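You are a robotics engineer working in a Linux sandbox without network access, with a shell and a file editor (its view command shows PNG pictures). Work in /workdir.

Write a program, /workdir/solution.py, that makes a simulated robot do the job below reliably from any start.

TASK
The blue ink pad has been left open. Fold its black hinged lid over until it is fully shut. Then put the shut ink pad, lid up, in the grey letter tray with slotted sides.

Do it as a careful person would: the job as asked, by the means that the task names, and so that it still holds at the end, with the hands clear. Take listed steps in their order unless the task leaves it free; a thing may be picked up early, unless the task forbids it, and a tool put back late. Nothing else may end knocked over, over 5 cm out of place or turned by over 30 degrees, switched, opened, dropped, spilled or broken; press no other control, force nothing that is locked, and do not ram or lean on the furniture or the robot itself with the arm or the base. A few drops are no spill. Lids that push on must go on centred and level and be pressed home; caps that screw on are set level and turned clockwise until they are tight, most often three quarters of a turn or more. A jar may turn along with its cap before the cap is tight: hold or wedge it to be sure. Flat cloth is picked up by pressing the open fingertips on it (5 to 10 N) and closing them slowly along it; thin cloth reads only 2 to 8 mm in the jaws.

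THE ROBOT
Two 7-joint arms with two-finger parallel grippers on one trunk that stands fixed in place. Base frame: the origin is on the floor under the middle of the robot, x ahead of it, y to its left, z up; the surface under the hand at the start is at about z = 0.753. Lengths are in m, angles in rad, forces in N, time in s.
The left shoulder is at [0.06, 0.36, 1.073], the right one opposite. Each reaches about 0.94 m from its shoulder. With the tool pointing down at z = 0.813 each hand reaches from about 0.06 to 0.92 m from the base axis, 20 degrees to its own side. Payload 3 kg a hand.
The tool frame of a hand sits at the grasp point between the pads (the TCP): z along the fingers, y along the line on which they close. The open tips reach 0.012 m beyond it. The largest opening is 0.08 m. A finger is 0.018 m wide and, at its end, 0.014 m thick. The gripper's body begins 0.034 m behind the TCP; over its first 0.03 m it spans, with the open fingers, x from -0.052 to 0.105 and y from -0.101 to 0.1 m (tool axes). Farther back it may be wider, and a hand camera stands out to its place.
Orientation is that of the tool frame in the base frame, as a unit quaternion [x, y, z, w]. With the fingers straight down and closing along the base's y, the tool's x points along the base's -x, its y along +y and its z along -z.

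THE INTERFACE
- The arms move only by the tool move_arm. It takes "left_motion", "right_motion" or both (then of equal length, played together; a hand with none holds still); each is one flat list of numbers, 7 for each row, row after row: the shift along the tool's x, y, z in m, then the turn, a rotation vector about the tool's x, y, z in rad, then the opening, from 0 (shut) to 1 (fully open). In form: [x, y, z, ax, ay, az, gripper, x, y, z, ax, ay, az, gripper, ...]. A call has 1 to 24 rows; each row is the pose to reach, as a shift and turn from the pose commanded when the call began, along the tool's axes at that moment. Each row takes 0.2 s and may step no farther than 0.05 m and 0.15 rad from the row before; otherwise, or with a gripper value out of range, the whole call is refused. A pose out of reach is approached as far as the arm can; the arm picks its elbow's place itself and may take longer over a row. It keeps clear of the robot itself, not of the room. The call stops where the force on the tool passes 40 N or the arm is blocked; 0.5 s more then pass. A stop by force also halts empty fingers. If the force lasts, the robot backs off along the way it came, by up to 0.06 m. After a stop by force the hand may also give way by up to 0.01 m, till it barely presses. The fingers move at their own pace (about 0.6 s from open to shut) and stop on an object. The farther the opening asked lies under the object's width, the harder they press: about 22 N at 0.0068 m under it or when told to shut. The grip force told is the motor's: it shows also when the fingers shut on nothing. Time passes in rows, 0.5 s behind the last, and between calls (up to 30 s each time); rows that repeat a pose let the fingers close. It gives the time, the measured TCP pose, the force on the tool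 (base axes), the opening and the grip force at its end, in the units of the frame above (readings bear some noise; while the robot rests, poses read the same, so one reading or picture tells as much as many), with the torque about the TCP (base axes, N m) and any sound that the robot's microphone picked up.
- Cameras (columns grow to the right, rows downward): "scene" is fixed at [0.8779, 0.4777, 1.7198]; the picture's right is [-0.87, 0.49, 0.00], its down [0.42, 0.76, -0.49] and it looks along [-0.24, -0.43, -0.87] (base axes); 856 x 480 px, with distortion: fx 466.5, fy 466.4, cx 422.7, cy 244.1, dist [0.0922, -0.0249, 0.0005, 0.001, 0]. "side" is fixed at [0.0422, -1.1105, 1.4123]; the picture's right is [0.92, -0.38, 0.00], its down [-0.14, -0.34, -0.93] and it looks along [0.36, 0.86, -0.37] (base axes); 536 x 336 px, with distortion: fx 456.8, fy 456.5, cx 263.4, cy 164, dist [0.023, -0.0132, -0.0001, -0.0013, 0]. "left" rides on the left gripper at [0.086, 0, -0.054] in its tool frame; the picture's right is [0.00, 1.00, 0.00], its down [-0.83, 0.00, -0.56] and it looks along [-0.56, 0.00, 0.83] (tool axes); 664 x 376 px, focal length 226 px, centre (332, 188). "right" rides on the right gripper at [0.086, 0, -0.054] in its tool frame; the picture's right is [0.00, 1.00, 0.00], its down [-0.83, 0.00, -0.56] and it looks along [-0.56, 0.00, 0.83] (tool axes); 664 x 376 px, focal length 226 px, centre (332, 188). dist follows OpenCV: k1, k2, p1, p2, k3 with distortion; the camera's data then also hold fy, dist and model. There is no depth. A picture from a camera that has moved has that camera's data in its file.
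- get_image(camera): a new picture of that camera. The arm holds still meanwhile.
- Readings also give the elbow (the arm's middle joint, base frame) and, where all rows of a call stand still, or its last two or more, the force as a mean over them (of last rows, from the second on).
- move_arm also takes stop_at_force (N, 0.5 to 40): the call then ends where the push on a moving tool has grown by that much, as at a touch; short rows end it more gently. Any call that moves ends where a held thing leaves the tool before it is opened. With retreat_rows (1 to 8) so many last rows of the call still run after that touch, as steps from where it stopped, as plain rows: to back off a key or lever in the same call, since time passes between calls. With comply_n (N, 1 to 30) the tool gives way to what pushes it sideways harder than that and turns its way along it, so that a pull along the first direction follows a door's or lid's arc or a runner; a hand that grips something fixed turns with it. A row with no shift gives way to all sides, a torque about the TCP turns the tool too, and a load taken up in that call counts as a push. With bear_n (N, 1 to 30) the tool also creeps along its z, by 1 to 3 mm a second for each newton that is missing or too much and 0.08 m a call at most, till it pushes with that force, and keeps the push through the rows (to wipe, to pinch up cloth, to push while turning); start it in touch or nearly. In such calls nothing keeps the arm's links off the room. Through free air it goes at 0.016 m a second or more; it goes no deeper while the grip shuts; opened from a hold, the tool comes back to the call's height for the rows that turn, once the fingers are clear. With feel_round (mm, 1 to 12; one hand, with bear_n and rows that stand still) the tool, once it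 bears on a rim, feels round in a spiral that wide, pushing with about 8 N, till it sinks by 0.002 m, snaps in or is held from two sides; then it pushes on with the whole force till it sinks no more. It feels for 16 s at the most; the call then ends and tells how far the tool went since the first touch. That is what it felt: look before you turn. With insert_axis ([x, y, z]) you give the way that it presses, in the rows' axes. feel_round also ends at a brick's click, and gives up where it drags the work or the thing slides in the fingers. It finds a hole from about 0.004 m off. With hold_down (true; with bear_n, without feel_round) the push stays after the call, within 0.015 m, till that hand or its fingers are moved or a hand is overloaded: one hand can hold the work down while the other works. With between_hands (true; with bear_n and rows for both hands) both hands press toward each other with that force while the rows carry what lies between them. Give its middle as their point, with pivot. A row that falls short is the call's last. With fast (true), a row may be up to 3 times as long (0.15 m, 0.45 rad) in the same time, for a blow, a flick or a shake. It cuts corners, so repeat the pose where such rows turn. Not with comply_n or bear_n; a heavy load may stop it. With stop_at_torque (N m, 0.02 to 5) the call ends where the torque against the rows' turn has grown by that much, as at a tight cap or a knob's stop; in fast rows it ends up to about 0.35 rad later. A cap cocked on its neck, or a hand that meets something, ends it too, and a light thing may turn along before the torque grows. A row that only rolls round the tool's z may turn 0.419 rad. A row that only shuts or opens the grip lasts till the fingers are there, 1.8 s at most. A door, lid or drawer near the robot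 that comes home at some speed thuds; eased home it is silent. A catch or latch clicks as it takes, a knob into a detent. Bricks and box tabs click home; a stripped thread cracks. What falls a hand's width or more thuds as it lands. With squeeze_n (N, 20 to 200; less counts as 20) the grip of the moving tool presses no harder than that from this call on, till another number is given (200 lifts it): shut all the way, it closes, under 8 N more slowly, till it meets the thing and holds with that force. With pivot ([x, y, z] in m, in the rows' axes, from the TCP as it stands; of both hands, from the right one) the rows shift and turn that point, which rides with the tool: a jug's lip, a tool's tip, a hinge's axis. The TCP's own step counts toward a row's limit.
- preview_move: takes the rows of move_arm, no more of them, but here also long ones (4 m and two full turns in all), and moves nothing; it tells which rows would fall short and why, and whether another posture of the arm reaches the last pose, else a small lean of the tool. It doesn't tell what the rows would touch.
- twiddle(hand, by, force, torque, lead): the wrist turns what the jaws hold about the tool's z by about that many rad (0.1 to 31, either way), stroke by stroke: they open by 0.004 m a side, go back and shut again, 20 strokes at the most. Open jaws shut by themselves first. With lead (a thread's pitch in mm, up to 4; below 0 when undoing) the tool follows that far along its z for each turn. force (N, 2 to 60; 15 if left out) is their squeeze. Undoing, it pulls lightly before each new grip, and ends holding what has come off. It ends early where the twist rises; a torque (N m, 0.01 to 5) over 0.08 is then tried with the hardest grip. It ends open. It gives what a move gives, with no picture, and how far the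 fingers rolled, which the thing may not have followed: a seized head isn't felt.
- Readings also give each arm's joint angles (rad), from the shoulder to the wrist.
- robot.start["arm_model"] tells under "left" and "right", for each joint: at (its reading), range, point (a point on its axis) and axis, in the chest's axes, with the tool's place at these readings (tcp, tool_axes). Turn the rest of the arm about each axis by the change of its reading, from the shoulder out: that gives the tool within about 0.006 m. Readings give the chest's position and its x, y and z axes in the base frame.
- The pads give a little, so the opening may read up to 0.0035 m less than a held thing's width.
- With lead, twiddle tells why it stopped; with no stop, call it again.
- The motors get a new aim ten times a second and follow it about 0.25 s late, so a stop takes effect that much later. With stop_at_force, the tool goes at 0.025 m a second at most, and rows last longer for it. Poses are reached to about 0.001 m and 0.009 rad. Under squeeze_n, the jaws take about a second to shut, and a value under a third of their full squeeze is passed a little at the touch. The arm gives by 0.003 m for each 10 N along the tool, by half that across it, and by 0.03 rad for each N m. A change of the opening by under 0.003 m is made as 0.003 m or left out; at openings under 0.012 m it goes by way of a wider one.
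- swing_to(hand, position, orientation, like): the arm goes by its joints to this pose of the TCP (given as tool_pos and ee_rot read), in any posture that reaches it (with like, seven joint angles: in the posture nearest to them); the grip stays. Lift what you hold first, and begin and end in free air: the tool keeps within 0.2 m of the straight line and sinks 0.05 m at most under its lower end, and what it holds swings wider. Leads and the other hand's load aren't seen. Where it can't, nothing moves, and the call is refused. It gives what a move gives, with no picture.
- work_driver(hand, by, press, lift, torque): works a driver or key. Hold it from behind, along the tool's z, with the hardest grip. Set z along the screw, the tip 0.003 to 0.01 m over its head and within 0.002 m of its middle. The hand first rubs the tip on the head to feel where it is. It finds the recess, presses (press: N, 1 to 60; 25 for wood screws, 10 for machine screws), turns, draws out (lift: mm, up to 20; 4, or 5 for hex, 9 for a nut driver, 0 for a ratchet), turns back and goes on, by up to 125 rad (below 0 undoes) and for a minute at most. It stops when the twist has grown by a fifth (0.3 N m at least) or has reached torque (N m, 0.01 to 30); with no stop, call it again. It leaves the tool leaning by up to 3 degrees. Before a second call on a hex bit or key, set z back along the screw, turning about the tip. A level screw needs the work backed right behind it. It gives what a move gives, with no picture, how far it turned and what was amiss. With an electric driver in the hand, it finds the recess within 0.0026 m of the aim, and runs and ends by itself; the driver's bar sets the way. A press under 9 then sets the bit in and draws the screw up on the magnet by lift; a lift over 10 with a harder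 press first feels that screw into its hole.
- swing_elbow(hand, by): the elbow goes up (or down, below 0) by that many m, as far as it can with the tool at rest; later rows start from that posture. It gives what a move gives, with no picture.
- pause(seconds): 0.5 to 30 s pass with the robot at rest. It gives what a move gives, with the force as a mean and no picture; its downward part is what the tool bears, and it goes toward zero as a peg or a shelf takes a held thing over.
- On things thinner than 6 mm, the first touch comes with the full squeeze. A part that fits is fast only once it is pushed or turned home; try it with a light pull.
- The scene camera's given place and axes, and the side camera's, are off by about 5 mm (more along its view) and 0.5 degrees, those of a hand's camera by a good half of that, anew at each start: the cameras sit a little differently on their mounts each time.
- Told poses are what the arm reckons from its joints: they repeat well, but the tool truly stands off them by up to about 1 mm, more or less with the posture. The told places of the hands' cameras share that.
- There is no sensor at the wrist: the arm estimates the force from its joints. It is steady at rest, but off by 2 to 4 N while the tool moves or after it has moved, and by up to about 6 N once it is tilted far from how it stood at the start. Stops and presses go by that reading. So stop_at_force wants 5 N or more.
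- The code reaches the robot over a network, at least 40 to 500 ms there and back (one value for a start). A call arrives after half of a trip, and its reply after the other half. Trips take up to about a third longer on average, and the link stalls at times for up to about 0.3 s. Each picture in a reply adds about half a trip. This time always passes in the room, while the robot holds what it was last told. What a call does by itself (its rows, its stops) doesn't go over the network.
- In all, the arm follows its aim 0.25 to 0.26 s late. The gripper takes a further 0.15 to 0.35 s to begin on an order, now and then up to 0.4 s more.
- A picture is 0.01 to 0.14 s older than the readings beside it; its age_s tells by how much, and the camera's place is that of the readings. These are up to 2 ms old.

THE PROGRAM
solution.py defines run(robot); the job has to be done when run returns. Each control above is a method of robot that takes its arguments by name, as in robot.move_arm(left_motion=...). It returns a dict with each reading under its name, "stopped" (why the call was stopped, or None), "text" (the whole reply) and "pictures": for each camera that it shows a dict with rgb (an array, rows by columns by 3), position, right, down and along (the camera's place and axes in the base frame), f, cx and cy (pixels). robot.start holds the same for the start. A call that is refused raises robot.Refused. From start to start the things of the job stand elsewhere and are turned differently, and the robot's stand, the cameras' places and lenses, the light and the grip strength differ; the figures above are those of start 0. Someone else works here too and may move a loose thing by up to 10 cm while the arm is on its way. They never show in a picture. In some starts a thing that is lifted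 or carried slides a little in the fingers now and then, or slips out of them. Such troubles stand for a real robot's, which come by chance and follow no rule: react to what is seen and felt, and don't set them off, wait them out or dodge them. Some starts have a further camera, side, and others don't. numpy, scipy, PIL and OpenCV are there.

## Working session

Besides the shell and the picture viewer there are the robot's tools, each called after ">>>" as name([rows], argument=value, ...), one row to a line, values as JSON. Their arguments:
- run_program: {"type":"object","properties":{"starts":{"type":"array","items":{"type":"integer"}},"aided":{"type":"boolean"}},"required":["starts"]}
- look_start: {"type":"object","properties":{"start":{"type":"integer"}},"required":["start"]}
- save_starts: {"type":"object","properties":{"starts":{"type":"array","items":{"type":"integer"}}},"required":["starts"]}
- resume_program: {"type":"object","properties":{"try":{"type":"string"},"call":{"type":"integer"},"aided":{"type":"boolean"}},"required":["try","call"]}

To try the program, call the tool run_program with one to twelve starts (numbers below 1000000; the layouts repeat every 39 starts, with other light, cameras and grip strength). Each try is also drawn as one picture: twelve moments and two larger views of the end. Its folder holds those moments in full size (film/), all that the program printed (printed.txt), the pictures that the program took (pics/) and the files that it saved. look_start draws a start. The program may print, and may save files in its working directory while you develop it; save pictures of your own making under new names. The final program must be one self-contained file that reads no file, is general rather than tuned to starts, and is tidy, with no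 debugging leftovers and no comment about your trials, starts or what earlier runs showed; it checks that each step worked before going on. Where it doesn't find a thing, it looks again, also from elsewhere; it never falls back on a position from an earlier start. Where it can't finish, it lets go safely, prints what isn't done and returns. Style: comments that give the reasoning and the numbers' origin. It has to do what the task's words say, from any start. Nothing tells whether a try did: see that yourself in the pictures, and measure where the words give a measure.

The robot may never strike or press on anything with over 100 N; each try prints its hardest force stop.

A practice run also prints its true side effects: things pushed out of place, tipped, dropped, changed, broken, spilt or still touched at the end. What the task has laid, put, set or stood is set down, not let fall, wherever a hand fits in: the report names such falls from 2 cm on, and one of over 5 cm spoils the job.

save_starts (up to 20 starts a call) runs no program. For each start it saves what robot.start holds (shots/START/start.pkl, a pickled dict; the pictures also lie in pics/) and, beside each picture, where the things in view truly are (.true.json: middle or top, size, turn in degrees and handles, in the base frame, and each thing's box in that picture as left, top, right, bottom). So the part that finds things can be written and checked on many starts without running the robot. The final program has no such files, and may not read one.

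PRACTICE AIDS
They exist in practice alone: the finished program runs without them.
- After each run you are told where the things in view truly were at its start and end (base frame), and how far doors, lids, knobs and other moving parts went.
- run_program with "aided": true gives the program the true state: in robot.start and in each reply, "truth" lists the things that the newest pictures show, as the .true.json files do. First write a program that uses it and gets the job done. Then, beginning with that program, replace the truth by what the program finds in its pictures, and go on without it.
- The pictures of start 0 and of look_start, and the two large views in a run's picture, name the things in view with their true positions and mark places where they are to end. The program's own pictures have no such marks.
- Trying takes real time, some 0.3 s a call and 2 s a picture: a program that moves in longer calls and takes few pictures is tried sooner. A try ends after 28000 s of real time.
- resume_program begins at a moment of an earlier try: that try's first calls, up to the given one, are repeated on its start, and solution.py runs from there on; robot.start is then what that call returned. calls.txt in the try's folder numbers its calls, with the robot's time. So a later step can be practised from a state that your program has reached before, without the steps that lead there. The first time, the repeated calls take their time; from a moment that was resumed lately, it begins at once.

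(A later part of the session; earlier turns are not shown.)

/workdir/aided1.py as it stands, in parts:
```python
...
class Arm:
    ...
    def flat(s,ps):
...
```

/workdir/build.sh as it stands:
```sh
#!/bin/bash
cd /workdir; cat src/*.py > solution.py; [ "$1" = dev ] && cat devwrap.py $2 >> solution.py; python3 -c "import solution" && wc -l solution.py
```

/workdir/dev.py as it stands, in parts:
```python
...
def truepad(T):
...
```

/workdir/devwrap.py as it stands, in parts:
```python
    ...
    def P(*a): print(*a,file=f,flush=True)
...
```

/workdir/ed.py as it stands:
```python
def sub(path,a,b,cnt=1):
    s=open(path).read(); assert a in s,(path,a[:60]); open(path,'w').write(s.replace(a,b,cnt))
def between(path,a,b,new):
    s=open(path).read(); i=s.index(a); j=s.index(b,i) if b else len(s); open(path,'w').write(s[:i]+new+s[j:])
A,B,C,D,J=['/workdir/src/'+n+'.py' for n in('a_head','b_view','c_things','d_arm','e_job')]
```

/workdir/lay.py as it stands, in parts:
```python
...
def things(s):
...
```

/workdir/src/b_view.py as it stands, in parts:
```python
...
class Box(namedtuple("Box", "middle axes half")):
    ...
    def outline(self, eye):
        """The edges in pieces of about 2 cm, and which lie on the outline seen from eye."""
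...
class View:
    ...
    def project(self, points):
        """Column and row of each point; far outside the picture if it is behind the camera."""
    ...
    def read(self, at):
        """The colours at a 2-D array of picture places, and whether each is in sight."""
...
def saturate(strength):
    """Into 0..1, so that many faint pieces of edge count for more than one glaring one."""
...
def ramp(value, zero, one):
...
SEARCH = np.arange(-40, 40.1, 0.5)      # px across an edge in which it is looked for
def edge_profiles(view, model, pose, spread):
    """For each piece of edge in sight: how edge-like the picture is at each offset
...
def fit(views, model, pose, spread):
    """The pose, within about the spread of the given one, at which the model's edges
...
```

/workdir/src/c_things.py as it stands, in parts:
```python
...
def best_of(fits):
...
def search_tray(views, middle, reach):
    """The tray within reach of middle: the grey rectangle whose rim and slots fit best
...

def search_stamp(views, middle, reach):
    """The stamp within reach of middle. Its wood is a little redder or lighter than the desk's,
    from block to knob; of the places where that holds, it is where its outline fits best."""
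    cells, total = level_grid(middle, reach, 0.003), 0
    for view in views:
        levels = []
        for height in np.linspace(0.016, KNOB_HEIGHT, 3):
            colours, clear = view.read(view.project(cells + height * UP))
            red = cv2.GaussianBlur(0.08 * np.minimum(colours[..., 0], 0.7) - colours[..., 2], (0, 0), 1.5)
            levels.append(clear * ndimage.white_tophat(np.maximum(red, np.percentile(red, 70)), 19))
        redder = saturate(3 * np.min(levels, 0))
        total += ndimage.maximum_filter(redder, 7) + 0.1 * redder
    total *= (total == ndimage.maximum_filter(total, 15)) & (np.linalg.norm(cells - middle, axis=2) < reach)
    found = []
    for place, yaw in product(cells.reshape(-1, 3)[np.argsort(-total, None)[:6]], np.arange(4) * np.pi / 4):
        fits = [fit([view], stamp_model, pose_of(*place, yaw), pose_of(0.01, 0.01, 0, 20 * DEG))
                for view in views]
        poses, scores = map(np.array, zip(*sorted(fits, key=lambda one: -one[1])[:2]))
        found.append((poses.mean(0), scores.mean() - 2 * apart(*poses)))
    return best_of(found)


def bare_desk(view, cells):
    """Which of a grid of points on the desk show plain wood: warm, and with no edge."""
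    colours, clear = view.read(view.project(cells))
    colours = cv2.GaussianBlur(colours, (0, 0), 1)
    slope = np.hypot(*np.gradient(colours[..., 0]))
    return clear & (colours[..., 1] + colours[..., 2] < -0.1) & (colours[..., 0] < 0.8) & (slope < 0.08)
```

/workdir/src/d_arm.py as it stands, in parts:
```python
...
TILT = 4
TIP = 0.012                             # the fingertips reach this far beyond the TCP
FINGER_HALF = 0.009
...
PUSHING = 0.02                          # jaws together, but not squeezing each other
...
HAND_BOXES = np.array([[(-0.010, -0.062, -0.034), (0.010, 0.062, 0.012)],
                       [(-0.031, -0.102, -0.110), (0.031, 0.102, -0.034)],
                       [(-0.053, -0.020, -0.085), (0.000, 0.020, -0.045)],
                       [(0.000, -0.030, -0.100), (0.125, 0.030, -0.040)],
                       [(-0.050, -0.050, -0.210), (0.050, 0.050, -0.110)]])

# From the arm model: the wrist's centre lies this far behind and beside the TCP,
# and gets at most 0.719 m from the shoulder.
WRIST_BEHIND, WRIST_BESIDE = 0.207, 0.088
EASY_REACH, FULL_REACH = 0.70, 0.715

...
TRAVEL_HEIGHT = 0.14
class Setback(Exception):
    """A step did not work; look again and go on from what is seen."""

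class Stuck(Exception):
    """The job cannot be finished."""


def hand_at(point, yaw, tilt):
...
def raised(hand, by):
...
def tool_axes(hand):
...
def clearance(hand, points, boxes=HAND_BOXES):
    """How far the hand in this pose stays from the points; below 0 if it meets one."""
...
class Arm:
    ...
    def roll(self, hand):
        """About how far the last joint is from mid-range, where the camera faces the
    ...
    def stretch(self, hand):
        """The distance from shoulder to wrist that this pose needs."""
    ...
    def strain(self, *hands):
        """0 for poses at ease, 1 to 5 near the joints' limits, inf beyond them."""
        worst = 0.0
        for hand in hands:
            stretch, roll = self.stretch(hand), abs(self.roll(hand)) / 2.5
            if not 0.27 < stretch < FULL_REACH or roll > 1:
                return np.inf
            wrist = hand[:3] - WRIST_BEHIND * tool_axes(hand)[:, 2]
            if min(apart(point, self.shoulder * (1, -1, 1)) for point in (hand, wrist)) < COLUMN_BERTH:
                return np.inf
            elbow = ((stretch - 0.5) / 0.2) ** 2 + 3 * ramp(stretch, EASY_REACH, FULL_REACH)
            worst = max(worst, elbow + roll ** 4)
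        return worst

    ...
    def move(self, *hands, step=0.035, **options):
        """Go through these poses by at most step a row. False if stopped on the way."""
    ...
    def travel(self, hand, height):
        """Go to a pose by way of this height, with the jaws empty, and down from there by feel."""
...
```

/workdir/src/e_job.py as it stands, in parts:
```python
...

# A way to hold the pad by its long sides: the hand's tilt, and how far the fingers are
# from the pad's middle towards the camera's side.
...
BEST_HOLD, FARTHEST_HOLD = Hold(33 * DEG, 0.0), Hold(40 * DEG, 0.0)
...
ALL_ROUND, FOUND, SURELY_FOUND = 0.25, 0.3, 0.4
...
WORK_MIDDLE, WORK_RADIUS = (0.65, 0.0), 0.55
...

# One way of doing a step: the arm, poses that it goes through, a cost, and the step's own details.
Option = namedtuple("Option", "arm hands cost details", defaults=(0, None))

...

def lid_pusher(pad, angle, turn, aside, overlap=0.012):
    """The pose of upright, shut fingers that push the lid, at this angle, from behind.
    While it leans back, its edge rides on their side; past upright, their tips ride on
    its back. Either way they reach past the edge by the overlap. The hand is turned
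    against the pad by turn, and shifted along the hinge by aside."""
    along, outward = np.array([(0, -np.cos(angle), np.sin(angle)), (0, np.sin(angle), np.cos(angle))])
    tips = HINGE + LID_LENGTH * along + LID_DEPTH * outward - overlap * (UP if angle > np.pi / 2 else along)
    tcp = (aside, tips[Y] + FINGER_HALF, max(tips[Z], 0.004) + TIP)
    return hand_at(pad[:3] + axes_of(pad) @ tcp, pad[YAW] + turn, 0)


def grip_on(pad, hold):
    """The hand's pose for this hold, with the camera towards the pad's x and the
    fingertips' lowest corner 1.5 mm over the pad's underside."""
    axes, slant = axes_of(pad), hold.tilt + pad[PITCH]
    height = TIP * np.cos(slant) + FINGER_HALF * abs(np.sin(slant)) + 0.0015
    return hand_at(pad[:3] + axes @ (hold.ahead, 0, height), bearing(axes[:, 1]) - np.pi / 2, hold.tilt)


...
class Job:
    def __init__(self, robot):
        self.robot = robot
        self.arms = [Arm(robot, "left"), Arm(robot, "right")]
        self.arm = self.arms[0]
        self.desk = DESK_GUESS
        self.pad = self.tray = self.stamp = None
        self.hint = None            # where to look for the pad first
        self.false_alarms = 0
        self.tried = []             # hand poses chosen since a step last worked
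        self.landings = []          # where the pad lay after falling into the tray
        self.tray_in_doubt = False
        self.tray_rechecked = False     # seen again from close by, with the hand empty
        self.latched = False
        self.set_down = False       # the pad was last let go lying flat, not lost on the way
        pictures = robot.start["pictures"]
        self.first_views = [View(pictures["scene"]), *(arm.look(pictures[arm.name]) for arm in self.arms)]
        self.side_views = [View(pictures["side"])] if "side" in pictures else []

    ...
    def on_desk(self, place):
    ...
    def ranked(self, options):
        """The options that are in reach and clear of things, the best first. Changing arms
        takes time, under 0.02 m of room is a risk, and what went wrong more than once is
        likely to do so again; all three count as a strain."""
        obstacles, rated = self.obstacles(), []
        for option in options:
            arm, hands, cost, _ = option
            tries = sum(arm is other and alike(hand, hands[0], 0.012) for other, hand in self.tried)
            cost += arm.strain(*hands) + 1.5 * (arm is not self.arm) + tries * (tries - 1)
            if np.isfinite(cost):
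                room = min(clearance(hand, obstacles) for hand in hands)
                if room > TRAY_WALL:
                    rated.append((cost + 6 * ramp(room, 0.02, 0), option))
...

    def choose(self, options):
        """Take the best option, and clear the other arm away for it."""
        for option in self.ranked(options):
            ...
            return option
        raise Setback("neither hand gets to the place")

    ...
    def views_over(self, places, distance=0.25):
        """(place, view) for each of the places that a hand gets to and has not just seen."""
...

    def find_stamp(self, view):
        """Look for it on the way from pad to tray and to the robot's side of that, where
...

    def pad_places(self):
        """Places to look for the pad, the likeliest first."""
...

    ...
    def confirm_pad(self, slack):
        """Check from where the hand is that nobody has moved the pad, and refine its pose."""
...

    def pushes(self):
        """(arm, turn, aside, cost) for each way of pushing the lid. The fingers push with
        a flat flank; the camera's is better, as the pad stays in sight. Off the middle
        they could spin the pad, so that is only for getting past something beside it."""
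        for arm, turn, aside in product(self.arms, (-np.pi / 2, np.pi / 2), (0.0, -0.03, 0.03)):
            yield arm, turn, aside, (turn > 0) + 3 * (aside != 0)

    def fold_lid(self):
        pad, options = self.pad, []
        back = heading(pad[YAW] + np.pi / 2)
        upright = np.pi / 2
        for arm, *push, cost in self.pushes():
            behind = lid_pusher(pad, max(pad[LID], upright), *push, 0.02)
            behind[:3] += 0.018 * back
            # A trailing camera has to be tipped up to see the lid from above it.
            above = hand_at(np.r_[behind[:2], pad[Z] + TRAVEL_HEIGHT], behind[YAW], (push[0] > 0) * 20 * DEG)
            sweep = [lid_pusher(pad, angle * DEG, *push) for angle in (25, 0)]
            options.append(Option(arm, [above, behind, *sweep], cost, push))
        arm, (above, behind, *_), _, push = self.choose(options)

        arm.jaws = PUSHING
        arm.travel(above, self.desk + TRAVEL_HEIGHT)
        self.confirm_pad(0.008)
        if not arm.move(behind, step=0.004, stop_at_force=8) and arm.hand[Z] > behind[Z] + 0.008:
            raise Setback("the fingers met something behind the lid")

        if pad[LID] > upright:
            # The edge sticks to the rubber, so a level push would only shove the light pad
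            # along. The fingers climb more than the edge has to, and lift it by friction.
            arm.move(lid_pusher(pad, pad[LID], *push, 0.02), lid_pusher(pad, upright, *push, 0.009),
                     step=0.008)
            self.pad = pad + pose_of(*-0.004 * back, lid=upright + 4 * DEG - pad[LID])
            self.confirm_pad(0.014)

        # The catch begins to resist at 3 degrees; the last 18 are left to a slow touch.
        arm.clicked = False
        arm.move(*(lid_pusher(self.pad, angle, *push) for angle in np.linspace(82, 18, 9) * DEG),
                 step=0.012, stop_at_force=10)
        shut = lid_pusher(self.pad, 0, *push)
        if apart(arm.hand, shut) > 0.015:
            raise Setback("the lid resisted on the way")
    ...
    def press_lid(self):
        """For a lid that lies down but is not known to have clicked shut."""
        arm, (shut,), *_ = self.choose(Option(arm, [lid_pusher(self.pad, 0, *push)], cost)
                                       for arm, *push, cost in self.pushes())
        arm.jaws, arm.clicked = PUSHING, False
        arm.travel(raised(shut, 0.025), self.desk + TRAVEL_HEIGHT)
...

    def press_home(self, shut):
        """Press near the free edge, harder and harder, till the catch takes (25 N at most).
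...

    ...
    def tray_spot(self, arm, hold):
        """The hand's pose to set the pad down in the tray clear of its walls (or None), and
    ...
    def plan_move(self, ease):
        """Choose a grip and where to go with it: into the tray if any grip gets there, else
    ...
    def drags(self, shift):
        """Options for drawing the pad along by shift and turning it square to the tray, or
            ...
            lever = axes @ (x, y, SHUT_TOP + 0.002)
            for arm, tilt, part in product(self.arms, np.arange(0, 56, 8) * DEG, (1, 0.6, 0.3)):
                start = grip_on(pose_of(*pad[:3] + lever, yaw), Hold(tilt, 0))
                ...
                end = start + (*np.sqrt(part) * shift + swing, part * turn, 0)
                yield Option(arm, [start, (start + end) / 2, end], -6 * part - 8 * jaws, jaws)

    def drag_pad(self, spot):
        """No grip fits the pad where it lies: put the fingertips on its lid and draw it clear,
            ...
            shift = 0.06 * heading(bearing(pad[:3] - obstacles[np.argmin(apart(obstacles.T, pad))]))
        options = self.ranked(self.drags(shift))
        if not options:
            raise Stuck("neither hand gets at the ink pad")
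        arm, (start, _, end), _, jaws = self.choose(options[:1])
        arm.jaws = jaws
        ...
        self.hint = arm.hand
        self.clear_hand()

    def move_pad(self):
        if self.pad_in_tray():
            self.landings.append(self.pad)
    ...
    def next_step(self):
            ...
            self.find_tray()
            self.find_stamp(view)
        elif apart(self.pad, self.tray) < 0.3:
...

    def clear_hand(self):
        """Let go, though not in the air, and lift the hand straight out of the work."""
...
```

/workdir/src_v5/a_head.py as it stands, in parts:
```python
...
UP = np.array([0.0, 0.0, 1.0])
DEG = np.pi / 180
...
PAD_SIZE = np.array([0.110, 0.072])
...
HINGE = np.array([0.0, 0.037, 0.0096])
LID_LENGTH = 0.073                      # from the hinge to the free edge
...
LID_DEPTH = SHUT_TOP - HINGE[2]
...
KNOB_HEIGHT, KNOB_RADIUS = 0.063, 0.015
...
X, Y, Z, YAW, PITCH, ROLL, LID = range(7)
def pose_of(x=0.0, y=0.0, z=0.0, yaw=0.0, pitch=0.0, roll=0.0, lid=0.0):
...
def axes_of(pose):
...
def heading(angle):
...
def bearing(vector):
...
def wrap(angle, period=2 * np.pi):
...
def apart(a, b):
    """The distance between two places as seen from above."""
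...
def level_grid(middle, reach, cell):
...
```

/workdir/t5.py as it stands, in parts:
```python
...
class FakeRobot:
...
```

```bash
cd /workdir && python3 - <<'E'
from ed import *
between(C,'def search_stamp(views','def bare_desk','''def fit_stamp(view, guess):
    """Desk between two other things can look like a part of the stamp, so the weakest
    quarter of the outline counts as much as the whole, and most of it has to be in sight."""
    spread = pose_of(0.01, 0.01, 0, 20 * DEG)
    pose, score = fit([view], stamp_model, guess, spread)
    if score == 0:
        return pose, score
    pieces = edge_profiles(view, stamp_model, pose, spread)[0][:, abs(SEARCH) <= 1].max(1)
    return pose, (score + np.percentile(np.r_[pieces, score], 25)) / 2 * ramp(len(pieces), 0, 18)


def search_stamp(views, middle, reach):
    """The stamp within reach of middle. Its wood is a little redder or lighter than the desk's,
    from block to knob; of the places where that holds, it is where two views agree on its outline."""
    cells, total = level_grid(middle, reach, 0.003), 0
    for view in views:
        levels = []
        for height in np.linspace(0.016, KNOB_HEIGHT, 3):
            colours, clear = view.read(view.project(cells + height * UP))
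            red = cv2.GaussianBlur(0.08 * np.minimum(colours[..., 0], 0.7) - colours[..., 2], (0, 0), 1.5)
            levels.append(clear * ndimage.white_tophat(np.maximum(red, np.percentile(red, 70)), 19))
        redder = saturate(3 * np.min(levels, 0))
        total += ndimage.maximum_filter(redder, 7) + 0.1 * redder
    total *= (total == ndimage.maximum_filter(total, 15)) & (np.linalg.norm(cells - middle, axis=2) < reach)
    found = []
    for peak, yaw in product(np.argsort(-total, None)[:6], np.arange(4) * np.pi / 4):
        fits = [fit_stamp(view, pose_of(*cells.reshape(-1, 3)[peak], yaw)) for view in views]
        poses, scores = map(np.array, zip(*sorted(fits, key=lambda one: -one[1])[:2]))
        found.append((poses.mean(0), scores.mean() - 2 * apart(*poses) + 0.1 * total.flat[peak]))
    return best_of(found)


''')
sub(D,'''# From the arm model''','''# The same with the jaws together.
PUSHER_BOXES = np.r_[[[(-0.010, -0.024, -0.034), (0.010, 0.024, 0.012)]], HAND_BOXES[1:]]

# From the arm model''')
sub(J,'''# One way of doing a step: the arm, poses that it goes through, a cost, and the step's own details.
Option = namedtuple("Option", "arm hands cost details", defaults=(0, None))''','''# One way of doing a step: the arm, poses that it goes through, a cost, the step's own
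# details, and the hand's shape meanwhile.
Option = namedtuple("Option", "arm hands cost details boxes", defaults=(0, None, HAND_BOXES))''')
sub(J,'            arm, hands, cost, _ = option\n','            arm, hands, cost, _, boxes = option\n')
sub(J,'room = min(clearance(hand, obstacles) for hand in hands)','room = min(clearance(hand, obstacles, boxes) for hand in hands)')
sub(J,'''            options.append(Option(arm, [above, behind, *sweep], cost, push))
        arm, (above, behind, *_), _, push = self.choose(options)''','''            options.append(Option(arm, [above, behind, *sweep], cost, push, PUSHER_BOXES))
        arm, (above, behind, *_), _, push, _ = self.choose(options)''')
sub(J,'''        arm, (shut,), *_ = self.choose(Option(arm, [lid_pusher(self.pad, 0, *push)], cost)
                                       for arm, *push, cost in self.pushes())''','''        arm, (shut,), *_ = self.choose(
            Option(arm, [lid_pusher(self.pad, 0, *push)], cost, boxes=PUSHER_BOXES)
            for arm, *push, cost in self.pushes())''')
sub(J,'arm, (start, _, end), _, jaws = self.choose(options[:1])','arm, (start, _, end), _, jaws, _ = self.choose(self.drags(shift))')
sub(J,'''        options = self.ranked(self.drags(shift))
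        if not options:
            raise Stuck("neither hand gets at the ink pad")
''','')
sub(J,'np.arange(0, 56, 8) * DEG, (1, 0.6, 0.3))','np.arange(0, 41, 8) * DEG, (1, 0.6, 0.3))')
sub(J,'-6 * part - 8 * jaws, jaws)','2 * tilt - 6 * part - 8 * jaws, jaws)')
sub(J,'raise Setback("neither hand gets to the place")','raise NoWay("neither hand gets at the ink pad")')
sub(D,'''class Stuck(Exception):''','''class NoWay(Setback):
    """Every way of doing a step is out of reach or barred by something."""


class Stuck(Exception):''')
between(J,'    def find_stamp(self','    def pad_places','''    def find_stamp(self, views):
        """Look for it on the way from pad to tray and to the robot's side of that, where
        the hand's body passes; if it is elsewhere it does not matter."""
        middle = self.on_desk((self.pad + self.tray) / 2)
        stamp, score = search_stamp(views, middle - 0.08 * heading(bearing(middle)), 0.25)
        self.stamp = stamp if score > SURELY_FOUND and apart(stamp, self.pad) > PAD_SIZE[1] / 2 else None

    def review_obstacles(self, reason):
        """What bars the way may have been mistaken or moved, so look at it from three sides."""
        if self.reviews == 2:
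            raise Stuck(reason)
        self.reviews += 1
        if self.stamp is not None:
            sides = [self.stamp[:3] + 0.07 * heading(angle) for angle in np.arange(3) * 120 * DEG]
            views = [view for _, view in self.views_over(sides)]
            if len(views) > 1:
                self.find_stamp(views)

''')
sub(J,'self.find_stamp(view)','self.find_stamp([*self.first_views, view])')
sub(J,'''        self.false_alarms = 0
        self.tried = [] ''','''        self.false_alarms = self.reviews = 0
        self.tried = [] ''')
sub(J,'''                self.clear_hand()
        raise Stuck("too many steps went wrong")''','''                self.clear_hand()
                if isinstance(trouble, NoWay):
                    self.review_obstacles(trouble)
        raise Stuck("too many steps went wrong")''')
E
./build.sh; python3 -W ignore t32.py; python3 -c "
import random; random.seed(1)
L=[s for s in random.sample(range(200,5000),90) if s%39<28][:60]; print(L[:20],L[20:40],L[40:])"
```

```text
1464 solution.py
ok ok ok ok ok ok ok ok ok ok ok ok ok ok ok ok ok ok ok ok ok ok ok ok ok ok ok ok ok ok ok ok ok ok ok ok ok ok ok ok ok ok ok ok ok ok ok ok ok ok ok ok ok ok
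[1300, 4862, 716, 2289, 4258, 3882, 4068, 1919, 4196, 432, 3393, 3745, 217, 3848, 2381, 2074, 1037, 450, 408, 275] [3322, 1974, 437, 2016, 3787, 4261, 4729, 2109, 2091, 1992, 3965, 376, 3609, 4758, 1019, 1722, 2628, 1190, 2925, 4302] [1755, 4290, 4339, 482, 4134, 2188, 3511, 3594, 1617, 3207, 4695, 908, 3795, 1541, 4467, 442, 4044, 556, 4936, 1581]
```

>>> save_starts(starts=[1300,4862,716,2289,4258,3882,4068,1919,4196,432,3393,3745,217,3848,2381,2074,1037,450,408,275])

```text
shots/1300: start.pkl, pics/000_scene.true.json, pics/000_right.true.json, pics/000_left.true.json, pics/000_side.true.json
shots/4862: start.pkl, pics/000_scene.true.json, pics/000_right.true.json, pics/000_left.true.json, pics/000_side.true.json
shots/716: start.pkl, pics/000_scene.true.json, pics/000_right.true.json, pics/000_left.true.json, pics/000_side.true.json
shots/2289: start.pkl, pics/000_scene.true.json, pics/000_right.true.json, pics/000_left.true.json, pics/000_side.true.json
shots/4258: start.pkl, pics/000_scene.true.json, pics/000_right.true.json, pics/000_left.true.json, pics/000_side.true.json
shots/3882: start.pkl, pics/000_scene.true.json, pics/000_right.true.json, pics/000_left.true.json, pics/000_side.true.json
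shots/4068: start.pkl, pics/000_scene.true.json, pics/000_right.true.json, pics/000_left.true.json, pics/000_side.true.json
shots/1919: start.pkl, pics/000_scene.true.json, pics/000_right.true.json, pics/000_left.true.json, pics/000_side.true.json
shots/4196: start.pkl, pics/000_scene.true.json, pics/000_right.true.json, pics/000_left.true.json, pics/000_side.true.json
shots/432: start.pkl, pics/000_scene.true.json, pics/000_right.true.json, pics/000_left.true.json, pics/000_side.true.json
shots/3393: start.pkl, pics/000_scene.true.json, pics/000_right.true.json, pics/000_left.true.json, pics/000_side.true.json
shots/3745: start.pkl, pics/000_scene.true.json, pics/000_right.true.json, pics/000_left.true.json, pics/000_side.true.json
shots/217: start.pkl, pics/000_scene.true.json, pics/000_right.true.json, pics/000_left.true.json, pics/000_side.true.json
shots/3848: start.pkl, pics/000_scene.true.json, pics/000_right.true.json, pics/000_left.true.json, pics/000_side.true.json
shots/2381: start.pkl, pics/000_scene.true.json, pics/000_right.true.json, pics/000_left.true.json, pics/000_side.true.json
shots/2074: start.pkl, pics/000_scene.true.json, pics/000_right.true.json, pics/000_left.true.json, pics/000_side.true.json
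shots/1037: start.pkl, pics/000_scene.true.json, pics/000_right.true.json, pics/000_left.true.json, pics/000_side.true.json
shots/450: start.pkl, pics/000_scene.true.json, pics/000_right.true.json, pics/000_left.true.json, pics/000_side.true.json
shots/408: start.pkl, pics/000_scene.true.json, pics/000_right.true.json, pics/000_left.true.json, pics/000_side.true.json
shots/275: start.pkl, pics/000_scene.true.json, pics/000_right.true.json, pics/000_left.true.json, pics/000_side.true.json
```

```bash
cd /workdir && rm -rf src_v6; cp -r src src_v6; ./build.sh dev
```

```text
1514 solution.py
```

>>> run_program(starts=[179], aided=true)

```text
start 179: the program ran to its end; ended at 79 s after 30 calls; force stops 0; side effects: none; picture: runs/028_start179/film.png
truly, at the start (base frame, m): ink pad lid middle [0.466, -0.088, 0.78], turned to 125.2 degrees (shut 0.0, open 178.0); ink pad middle [0.407, -0.112, 0.751], turned -68.0 degrees; letter tray top [0.849, 0.139, 0.748], turned -2.0 degrees; rubber stamp middle [0.541, 0.069, 0.783], turned -101.0 degrees; eraser middle [0.636, -0.359, 0.749], turned -161.0 degrees; loose order slip middle [0.669, 0.17, 0.744], its own corners [[0.632, 0.223, 0.744], [0.631, 0.118, 0.744], [0.705, 0.118, 0.744], [0.706, 0.223, 0.744]], 100% lying open; white tub middle [0.617, -0.519, 0.794], turned -177.0 degrees; pencil middle [0.572, -0.302, 0.748], turned -97.0 degrees; paper scrap middle [0.495, -0.391, 0.747], turned 179.0 degrees; pen middle [0.532, -0.291, 0.749], turned -106.0 degrees; paper scrap middle [0.715, -0.396, 0.745], turned -141.0 degrees; slip pad middle [0.659, -0.034, 0.748], turned -86.0 degrees; loose job slip middle [0.553, -0.062, 0.744], its own corners [[0.519, -0.007, 0.744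], [0.513, -0.112, 0.744], [0.587, -0.116, 0.744], [0.593, -0.012, 0.744]], 100% lying open; letter tray middle [0.849, 0.139, 0.776], turned -2.0 degrees; marker pen middle [0.796, -0.338, 0.753], turned -166.0 degrees; punch lever middle [0.851, -0.18, 0.799], turned to -0.0 degrees (shut 0.0, open 17.0)
truly, at the end (base frame, m): ink pad lid middle [0.852, 0.138, 0.764], turned to -0.0 degrees (shut 0.0, open 178.0); ink pad middle [0.852, 0.138, 0.755], turned 178.0 degrees; letter tray top [0.849, 0.139, 0.748], turned -2.0 degrees; letter tray middle [0.849, 0.139, 0.776], turned -2.0 degrees; loose order slip middle [0.669, 0.17, 0.744], its own corners [[0.632, 0.223, 0.744], [0.631, 0.118, 0.744], [0.705, 0.118, 0.744], [0.706, 0.223, 0.744]], 100% lying open; slip pad middle [0.659, -0.034, 0.748], turned -86.0 degrees; rubber stamp middle [0.541, 0.069, 0.783], turned -101.0 degrees; loose job slip middle [0.553, -0.062, 0.744], its own corners [[0.519, -0.007, 0.744], [0.513, -0.112, 0.744], [0.587, -0.116, 0.744], [0.593, -0.012, 0.744]], 100% lying open; punch lever middle [0.851, -0.18, 0.799], turned to -0.0 degrees (shut 0.0, open 17.0); punch pins middle [0.861, -0.18, 0.777], slid to -0.0 (shut 0.0, open 0.009); hole punch middle [0.852, -0.18, 0.764], turned -89.0 degrees; box lid middle [0.733, 0.554, 0.824], turned -91.0 degrees
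truly, parts that move: ink pad lid turns from 0 (shut) to 178 (open) degrees: 125.2 at the start, -0 to 125.2 on the way, -0 at the end; punch lever turns from 0 (shut) to 17 (open) degrees: -0 at the start, -0 to -0 on the way, -0 at the end; punch pins slides from 0 (shut) to 9 (open) mm: -0 at the start, -0 to -0 on the way, -0 at the end
Done: the ink pad is shut and set down in the letter tray.
```

```bash
cd /workdir && ./build.sh && cat > t40.py <<'E'
# offline: first-view finders + push/grip planning on saved starts
from t5 import *
from lay import things
from multiprocessing import Pool
class Out(Exception): pass
def one(s):
    S=pickle.load(open(f'shots/{s}/start.pkl','rb')); T=things(s); tr=T['letter tray']; t=pose_of(*tr['top'],tr['yaw']*DEG)-pose_of(z=.004)
    j=Job(FakeRobot(S)); P=truepad(T); j.desk=t[2]
    k=next((i for i,p in enumerate(j.pad_places()) if apart(p,P)<.06),-1)
    F=search_tray(j.first_views,np.r_[WORK_MIDDLE,t[2]-0.002],WORK_RADIUS); p,c=best_of(F[1:]); q,_=best_of(F)
    o=f'{s}({s%39}) pad {P[0]:.2f} {P[1]:.2f} {P[3]/DEG:.0f} l{P[LID]/DEG:.0f} #{k} tray {t[0]:.2f} {t[1]:.2f} {tr["yaw"]:.0f}'
    if c<.4: o+=' SEEK%.0f'%(1000*apart(q,t))
    elif apart(p,t)>.015 or abs(wrap(p[3]-t[3]))>.1: o+=' WRONG %.0f/%.0f %.2f'%(1000*apart(p,t),wrap(p[3]-t[3])/DEG,c)
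    j.pad,j.tray=P,t; j.make_room=lambda p:None; j.desk_spot=lambda *a:np.zeros(5)
    if 'rubber stamp' in T:
        c=T['rubber stamp']['centre']; j.find_stamp(j.first_views)
        if j.stamp is None: o+=' nostamp'
        elif apart(j.stamp,c)>.03: o+=' PHANTOM'
        j.stamp=pose_of(*c[:2],t[2])
    d,n=min((apart(v['centre'],P),n) for n,v in T.items() if 'ink' not in n and 'slip' not in n and 'centre' in v)
    if d<.17: o+=f' near {n} {d:.2f}'
    def trav(h,z): raise Out
    for a in j.arms: a.travel=trav
    try: j.fold_lid()
    except Out: o+=' push '+j.arm.name[0]
    except NoWay: o+=' NOPUSH'
    j.pad=pose_of(*P[:4]); r=j.plan_move({a:j.tray_spot(a,FARTHEST_HOLD)[1] for a in j.arms})
    return o+(' NOGRIP' if r is None else f' grip {j.arm.name[0]} {r[1].tilt/DEG:.0f} {r[1].ahead:.3f}'+('' if r[3] else ' VIA DESK'))
if __name__=='__main__':
    cv2.setNumThreads(1)
    with Pool(2) as P: print('\n'.join(P.map(one,eval(sys.argv[1]),1)))
E
python3 -W ignore t40.py "[1300, 4862, 716, 2289, 4258, 3882, 4068, 1919, 4196, 432, 3393, 3745, 217, 3848, 2381, 2074, 1037, 450, 408, 275]"
```

```text
1464 solution.py
1300(13) pad 0.67 -0.21 120 l125 #0 tray 0.94 0.31 -136 push r grip l -11 0.020
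4862(26) pad 0.35 -0.12 49 l125 #0 tray 0.86 0.23 -170 push l grip l 33 0.000
716(14) pad 0.57 -0.21 30 l125 #0 tray 0.83 0.34 -133 push r grip l 33 0.000
2289(27) pad 0.65 -0.24 50 l125 #0 tray 0.83 0.31 -137 push r grip r 33 0.000 VIA DESK
4258(7) pad 0.39 -0.14 -110 l125 #0 tray 0.86 0.22 -170 push l grip l 33 0.000
3882(21) pad 0.36 -0.11 5 l125 #0 tray 0.85 0.08 -178 push l grip l 33 0.000
4068(12) pad 0.39 -0.03 -76 l125 #0 tray 0.85 0.16 -171 push l grip l 33 0.000
1919(8) pad 0.42 -0.16 -42 l125 #0 tray 0.90 0.09 -171 push l grip l 33 0.000
4196(23) pad 0.41 -0.11 -68 l125 #0 tray 0.85 0.14 -2 push l grip l 33 0.000
432(3) pad 0.39 -0.11 -160 l125 #0 tray 0.93 0.12 176 push l grip l 33 0.000
3393(0) pad 0.49 -0.06 -109 l125 #0 tray 0.89 0.07 -179 near rubber stamp 0.15 push l grip l 33 0.000
3745(1) pad 0.71 -0.16 166 l125 #0 tray 0.92 0.23 -136 near rubber stamp 0.17 push r grip l 33 0.000
217(22) pad 0.37 -0.18 3 l125 #0 tray 0.85 0.22 -170 push l grip l 33 0.000
3848(26) pad 0.35 -0.12 49 l125 #0 tray 0.86 0.23 -170 push l grip l 33 0.000
2381(2) pad 0.39 -0.10 -109 l125 #0 tray 0.85 0.12 -175 push l grip l 33 0.000
2074(7) pad 0.39 -0.14 -110 l125 #0 tray 0.86 0.22 -170 push l grip l 33 0.000
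1037(23) pad 0.41 -0.11 -68 l125 #0 tray 0.85 0.14 -2 push l grip l 33 0.000
450(21) pad 0.36 -0.11 5 l125 #0 tray 0.85 0.08 -178 push l grip l 33 0.000
408(18) pad 0.35 -0.13 -6 l125 #0 tray 0.87 0.13 -175 push l grip l 33 0.000
275(2) pad 0.39 -0.10 -109 l125 #0 tray 0.85 0.12 -175 push l grip l 33 0.000
```

```bash
cd /workdir && cat > t41.py <<'E'
from t5 import *
from lay import things
from multiprocessing import Pool
from collections import Counter
class Out(Exception): pass
def one(s):
    S=pickle.load(open(f'shots/{s}/start.pkl','rb')); T=things(s); tr=T['letter tray']; t=pose_of(*tr['top'],tr['yaw']*DEG)-pose_of(z=.004)
    j=Job(FakeRobot(S)); P0=truepad(T); j.desk=t[2]; j.tray=t; j.make_room=lambda p:None; j.desk_spot=lambda *a:np.zeros(5)
    j.stamp=pose_of(*T['rubber stamp']['centre'][:2],t[2]); rng=np.random.default_rng(s); out=[]
    def trav(h,z): raise Out
    for a in j.arms: a.travel=trav
    while len(out)<6:
        P=P0+pose_of(*rng.uniform(.04,.11)*heading(rng.uniform(0,7)),rng.uniform(0,7))
        l=(j.stamp[:3]-P[:3])@axes_of(P)
        if abs(l[0])<.085 and -.066<l[1]<.115 or P[0]<.26: continue
        j.pad=P; j.tried=[]
        try: j.fold_lid()
        except Out: o='push'
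        except NoWay: o='NOPUSH'
        j.pad=pose_of(*P[:4]); r=j.plan_move({a:j.tray_spot(a,FARTHEST_HOLD)[1] for a in j.arms})
        if r is None:
            try: j.drag_pad(t)
            except Out: o+=' drag'
            except NoWay: o+=' NOGRIP'
        else: o+=' tray' if r[3] else ' desk'
        out.append((o,f'{s} {P[0]:.2f} {P[1]:.2f} {wrap(P[3])/DEG:.0f} stamp {l[0]:.3f} {l[1]:.3f}'))
    return out
if __name__=='__main__':
    cv2.setNumThreads(1)
    with Pool(2) as P: R=sum(P.map(one,range(28),1),[])
    print(Counter(r[0] for r in R)); print([r for r in R if 'NO' in r[0]])
E
python3 -W ignore t41.py
```

```text
Counter({'push tray': 148, 'push desk': 13, 'NOPUSH tray': 5, 'NOPUSH desk': 2})
[('NOPUSH desk', '1 0.76 -0.20 -72 stamp -0.221 -0.002'), ('NOPUSH tray', '1 0.76 -0.10 -32 stamp -0.113 0.056'), ('NOPUSH desk', '6 0.77 -0.18 -55 stamp -0.288 0.103'), ('NOPUSH tray', '9 0.37 -0.29 170 stamp -0.105 -0.394'), ('NOPUSH tray', '16 0.33 -0.33 -132 stamp -0.376 -0.009'), ('NOPUSH tray', '16 0.41 -0.45 -104 stamp -0.433 0.069'), ('NOPUSH tray', '26 0.26 -0.17 130 stamp 0.082 -0.436')]
```

```bash
cd /workdir && cat > probe.py <<'E'

def _run(robot):
    j=Job(robot); a=j.arms[1]; o=[]
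    for r,b,turn in [(.32,0,0),(.29,0,0),(.26,0,0),(.23,0,0),(.29,0,90),(.26,0,90),(.29,40,-70),(.26,40,-70),(.23,40,-70),(.26,40,170),(.23,50,170)]:
        h=hand_at(np.r_[a.shoulder[:2],.80]+r*heading(b*DEG),(b+180+turn)*DEG,0); e=[]
        for g in (raised(h,.09),h,raised(h,.09)):
            a.move(g,step=.02); e.append('%.0f/%.0f'%(1000*np.linalg.norm(g[:3]-a.hand[:3]),np.linalg.norm(Rotation.from_matrix(a.axes.T@tool_axes(g)).as_rotvec())/DEG))
        o.append(f'{r} {b} {turn} st{a.stretch(raised(h,.09)):.2f} roll{a.roll(h):.1f} '+' '.join(e[:2]))
    print(' | '.join(o))
E
./build.sh dev probe.py
```

```text
1523 solution.py
```

>>> run_program(starts=[1], aided=true)

```text
start 1: the program ran to its end; ended at 40 s after 33 calls; force stops 0; side effects: none; picture: runs/029_start1/film.png
truly, at the start (base frame, m): ink pad lid middle [0.699, -0.221, 0.794], turned to 125.2 degrees (shut 0.0, open 178.0); ink pad middle [0.714, -0.159, 0.765], turned 166.0 degrees; letter tray top [0.921, 0.23, 0.762], turned -136.0 degrees; loose order slip middle [0.716, 0.168, 0.758], its own corners [[0.653, 0.182, 0.758], [0.724, 0.105, 0.758], [0.778, 0.155, 0.758], [0.707, 0.232, 0.758]], 100% lying open; rubber stamp middle [0.691, 0.007, 0.797], turned -59.0 degrees; box lid middle [0.502, 0.493, 0.838], turned -49.0 degrees; loose job slip middle [0.789, -0.08, 0.758], its own corners [[0.727, -0.063, 0.758], [0.794, -0.145, 0.758], [0.851, -0.098, 0.758], [0.784, -0.016, 0.758]], 100% lying open; slip pad middle [0.848, 0.012, 0.762], turned -44.0 degrees; letter tray middle [0.921, 0.23, 0.79], turned -136.0 degrees
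truly, at the end (base frame, m): ink pad lid middle [0.699, -0.221, 0.794], turned to 125.2 degrees (shut 0.0, open 178.0); ink pad middle [0.714, -0.159, 0.765], turned 166.0 degrees; letter tray top [0.921, 0.23, 0.762], turned -136.0 degrees; loose order slip middle [0.716, 0.168, 0.758], its own corners [[0.653, 0.182, 0.758], [0.724, 0.105, 0.758], [0.778, 0.155, 0.758], [0.707, 0.232, 0.758]], 100% lying open; rubber stamp middle [0.691, 0.007, 0.797], turned -59.0 degrees; box lid middle [0.502, 0.493, 0.838], turned -49.0 degrees; slip pad middle [0.848, 0.012, 0.762], turned -44.0 degrees; letter tray middle [0.921, 0.23, 0.79], turned -136.0 degrees; loose job slip middle [0.789, -0.08, 0.758], its own corners [[0.727, -0.063, 0.758], [0.794, -0.145, 0.758], [0.851, -0.098, 0.758], [0.784, -0.016, 0.758]], 100% lying open
truly, parts that move: ink pad lid turns from 0 (shut) to 178 (open) degrees: 125.2 at the start, 125.2 to 125.2 on the way, 125.2 at the end
0.32 0 0 st0.23 roll-0.8 1/0 1/0 | 0.29 0 0 st0.20 roll-0.8 1/0 8/0 | 0.26 0 0 st0.17 roll-0.8 16/0 91/0 | 0.23 0 0 st0.14 roll-0.8 46/0 101/0 | 0.29 0 90 st0.20 roll0.8 1/0 9/0 | 0.26 0 90 st0.17 roll0.8 15/0 91/0 | 0.29 40 -70 st0.20 roll-2.0 193/120 213/120 | 0.26 40 -70 st0.17 roll-2.0 183/120 204/120 | 0.23 40 -70 st0.14 roll-2.0 177/120 199/120 | 0.26 40 170 st0.17 roll2.2 183/120 204/120 | 0.23 50 170 st0.14 roll2.2 217/130 235/130
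```

```bash
cd /workdir && python3 - <<'E'
from ed import *
sub(D,'''# and gets at most 0.719 m from the shoulder.''','''# and stays 0.21 to 0.719 m from the shoulder.''')
sub(D,'EASY_REACH, FULL_REACH = 0.70, 0.715','LEAST_REACH, EASY_REACH, FULL_REACH = 0.225, 0.70, 0.715')
sub(D,'if not 0.27 < stretch','if not LEAST_REACH < stretch')
sub(D,'''            elbow = ((stretch - 0.5) / 0.2) ** 2 + 3 * ramp(stretch, EASY_REACH, FULL_REACH)
            worst = max(worst, elbow + roll ** 4)
''','''            limit = ramp(stretch, LEAST_REACH + 0.045, LEAST_REACH) + ramp(stretch, EASY_REACH, FULL_REACH)
            worst = max(worst, ((stretch - 0.5) / 0.2) ** 2 + 3 * limit + roll ** 4)
''')
between(J,'def lid_pusher(','def grip_on','''def lid_pusher(pad, angle, push, overlap=0.012):
    """The pose of shut fingers that push the lid, at this angle, from behind. While it
    leans back, its edge rides on their side; once it is past their own slant, their tips
    ride on its back. Either way they reach past the edge by the overlap."""
    along, outward = np.array([(0, -np.cos(angle), np.sin(angle)), (0, np.sin(angle), np.cos(angle))])
    _, backward, upward = axes_of(pose_of(roll=push.lean)).T
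    edge = HINGE + LID_LENGTH * along + LID_DEPTH * outward
    tips = edge - overlap * (upward if angle > np.pi / 2 - push.lean else along)
    tips[Z] = max(tips[Z], 0.004)
    tcp = tips + (push.aside, 0, 0) + FINGER_HALF * backward + TIP * upward
    return hand_at(pad[:3] + axes_of(pad) @ tcp, pad[YAW] + push.side * np.pi / 2, push.side * push.lean)


''')
sub(J,'''# A way to hold the pad by its long sides''','''# A way to push the lid with a flat flank of the fingers: whether the camera leads (-1) or
# trails (1), how far along the hinge they are from its middle, and how they lean over the pad.
Push = namedtuple("Push", "side aside lean")
PUSHES = [Push(*push) for push in product((-1, 1), (0.0, -0.03, 0.03), (0.0, 10 * DEG, 20 * DEG))]

# A way to hold the pad by its long sides''')
between(J,'    def pushes(self):','    def press_home(self','''    def pushes(self):
        """(arm, push, cost) for each way of pushing the lid. A leading camera keeps the pad
        in sight. Off the middle the fingers could spin the pad, so that is only for getting
        past something beside it; a lean is only for a pad at the edge of reach."""
        for arm, push in product(self.arms, PUSHES):
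            yield arm, push, (push.side > 0) + 3 * (push.aside != 0) + 20 * push.lean

    def fold_lid(self):
        pad, options = self.pad, []
        back = heading(pad[YAW] + np.pi / 2)
        upright = np.pi / 2
        for arm, push, cost in self.pushes():
            behind = lid_pusher(pad, max(pad[LID], upright), push, 0.02)
            behind[:3] += 0.018 * back
            # A trailing camera has to be tipped up to see the lid from above it.
            above = hand_at(np.r_[behind[:2], pad[Z] + TRAVEL_HEIGHT], behind[YAW],
                            20 * DEG if push.side > 0 else behind[TILT])
            sweep = [lid_pusher(pad, angle * DEG, push) for angle in (25, 0)]
            options.append(Option(arm, [above, behind, *sweep], cost, push, PUSHER_BOXES))
        arm, (above, behind, *_), _, push, _ = self.choose(options)

        arm.jaws = PUSHING
        arm.travel(above, self.desk + TRAVEL_HEIGHT)
        self.confirm_pad(0.008)
        if not arm.move(behind, step=0.004, stop_at_force=8) and arm.hand[Z] > behind[Z] + 0.008:
            raise Setback("the fingers met something behind the lid")

        if pad[LID] > upright:
            # The edge sticks to the rubber, so a level push would only shove the light pad
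            # along. The fingers climb more than the edge has to, and lift it by friction.
            arm.move(lid_pusher(pad, pad[LID], push, 0.02), lid_pusher(pad, upright, push, 0.009),
                     step=0.008)
            self.pad = pad + pose_of(*-0.004 * back, lid=upright + 4 * DEG - pad[LID])
            self.confirm_pad(0.014)

        # The catch begins to resist at 3 degrees; the last 18 are left to a slow touch.
        arm.clicked = False
        arm.move(*(lid_pusher(self.pad, angle, push) for angle in np.linspace(82, 18, 9) * DEG),
                 step=0.012, stop_at_force=10)
        shut = lid_pusher(self.pad, 0, push)
        if apart(arm.hand, shut) > 0.015:
            raise Setback("the lid resisted on the way")
        self.press_home(shut)

    def press_lid(self):
        """For a lid that lies down but is not known to have clicked shut."""
        arm, (shut,), *_ = self.choose(Option(arm, [lid_pusher(self.pad, 0, push)], cost, boxes=PUSHER_BOXES)
                                       for arm, push, cost in self.pushes())
        arm.jaws, arm.clicked = PUSHING, False
        arm.travel(raised(shut, 0.025), self.desk + TRAVEL_HEIGHT)
        self.press_home(shut)

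''')
E
./build.sh; python3 -W ignore t41.py; cat > inject3.py <<'E'

# dev only: force leaning pushes
_ps=Job.pushes
def _p(s):
    for a,p,c in _ps(s):
        if p.lean>.3: yield a,p,c+20*(p.side!=(1 if s.robot.start['left_tool_pos'][0]*1e4%2<1 else -1))
Job.pushes=_p
def _mp(s): raise Stuck('test ends')
Job.move_pad=_mp
E
./build.sh dev inject3.py
```

```text
1471 solution.py
Counter({'push tray': 152, 'push desk': 15, 'NOPUSH tray': 1})
[('NOPUSH tray', '26 0.26 -0.17 130 stamp 0.082 -0.436')]
1530 solution.py
```

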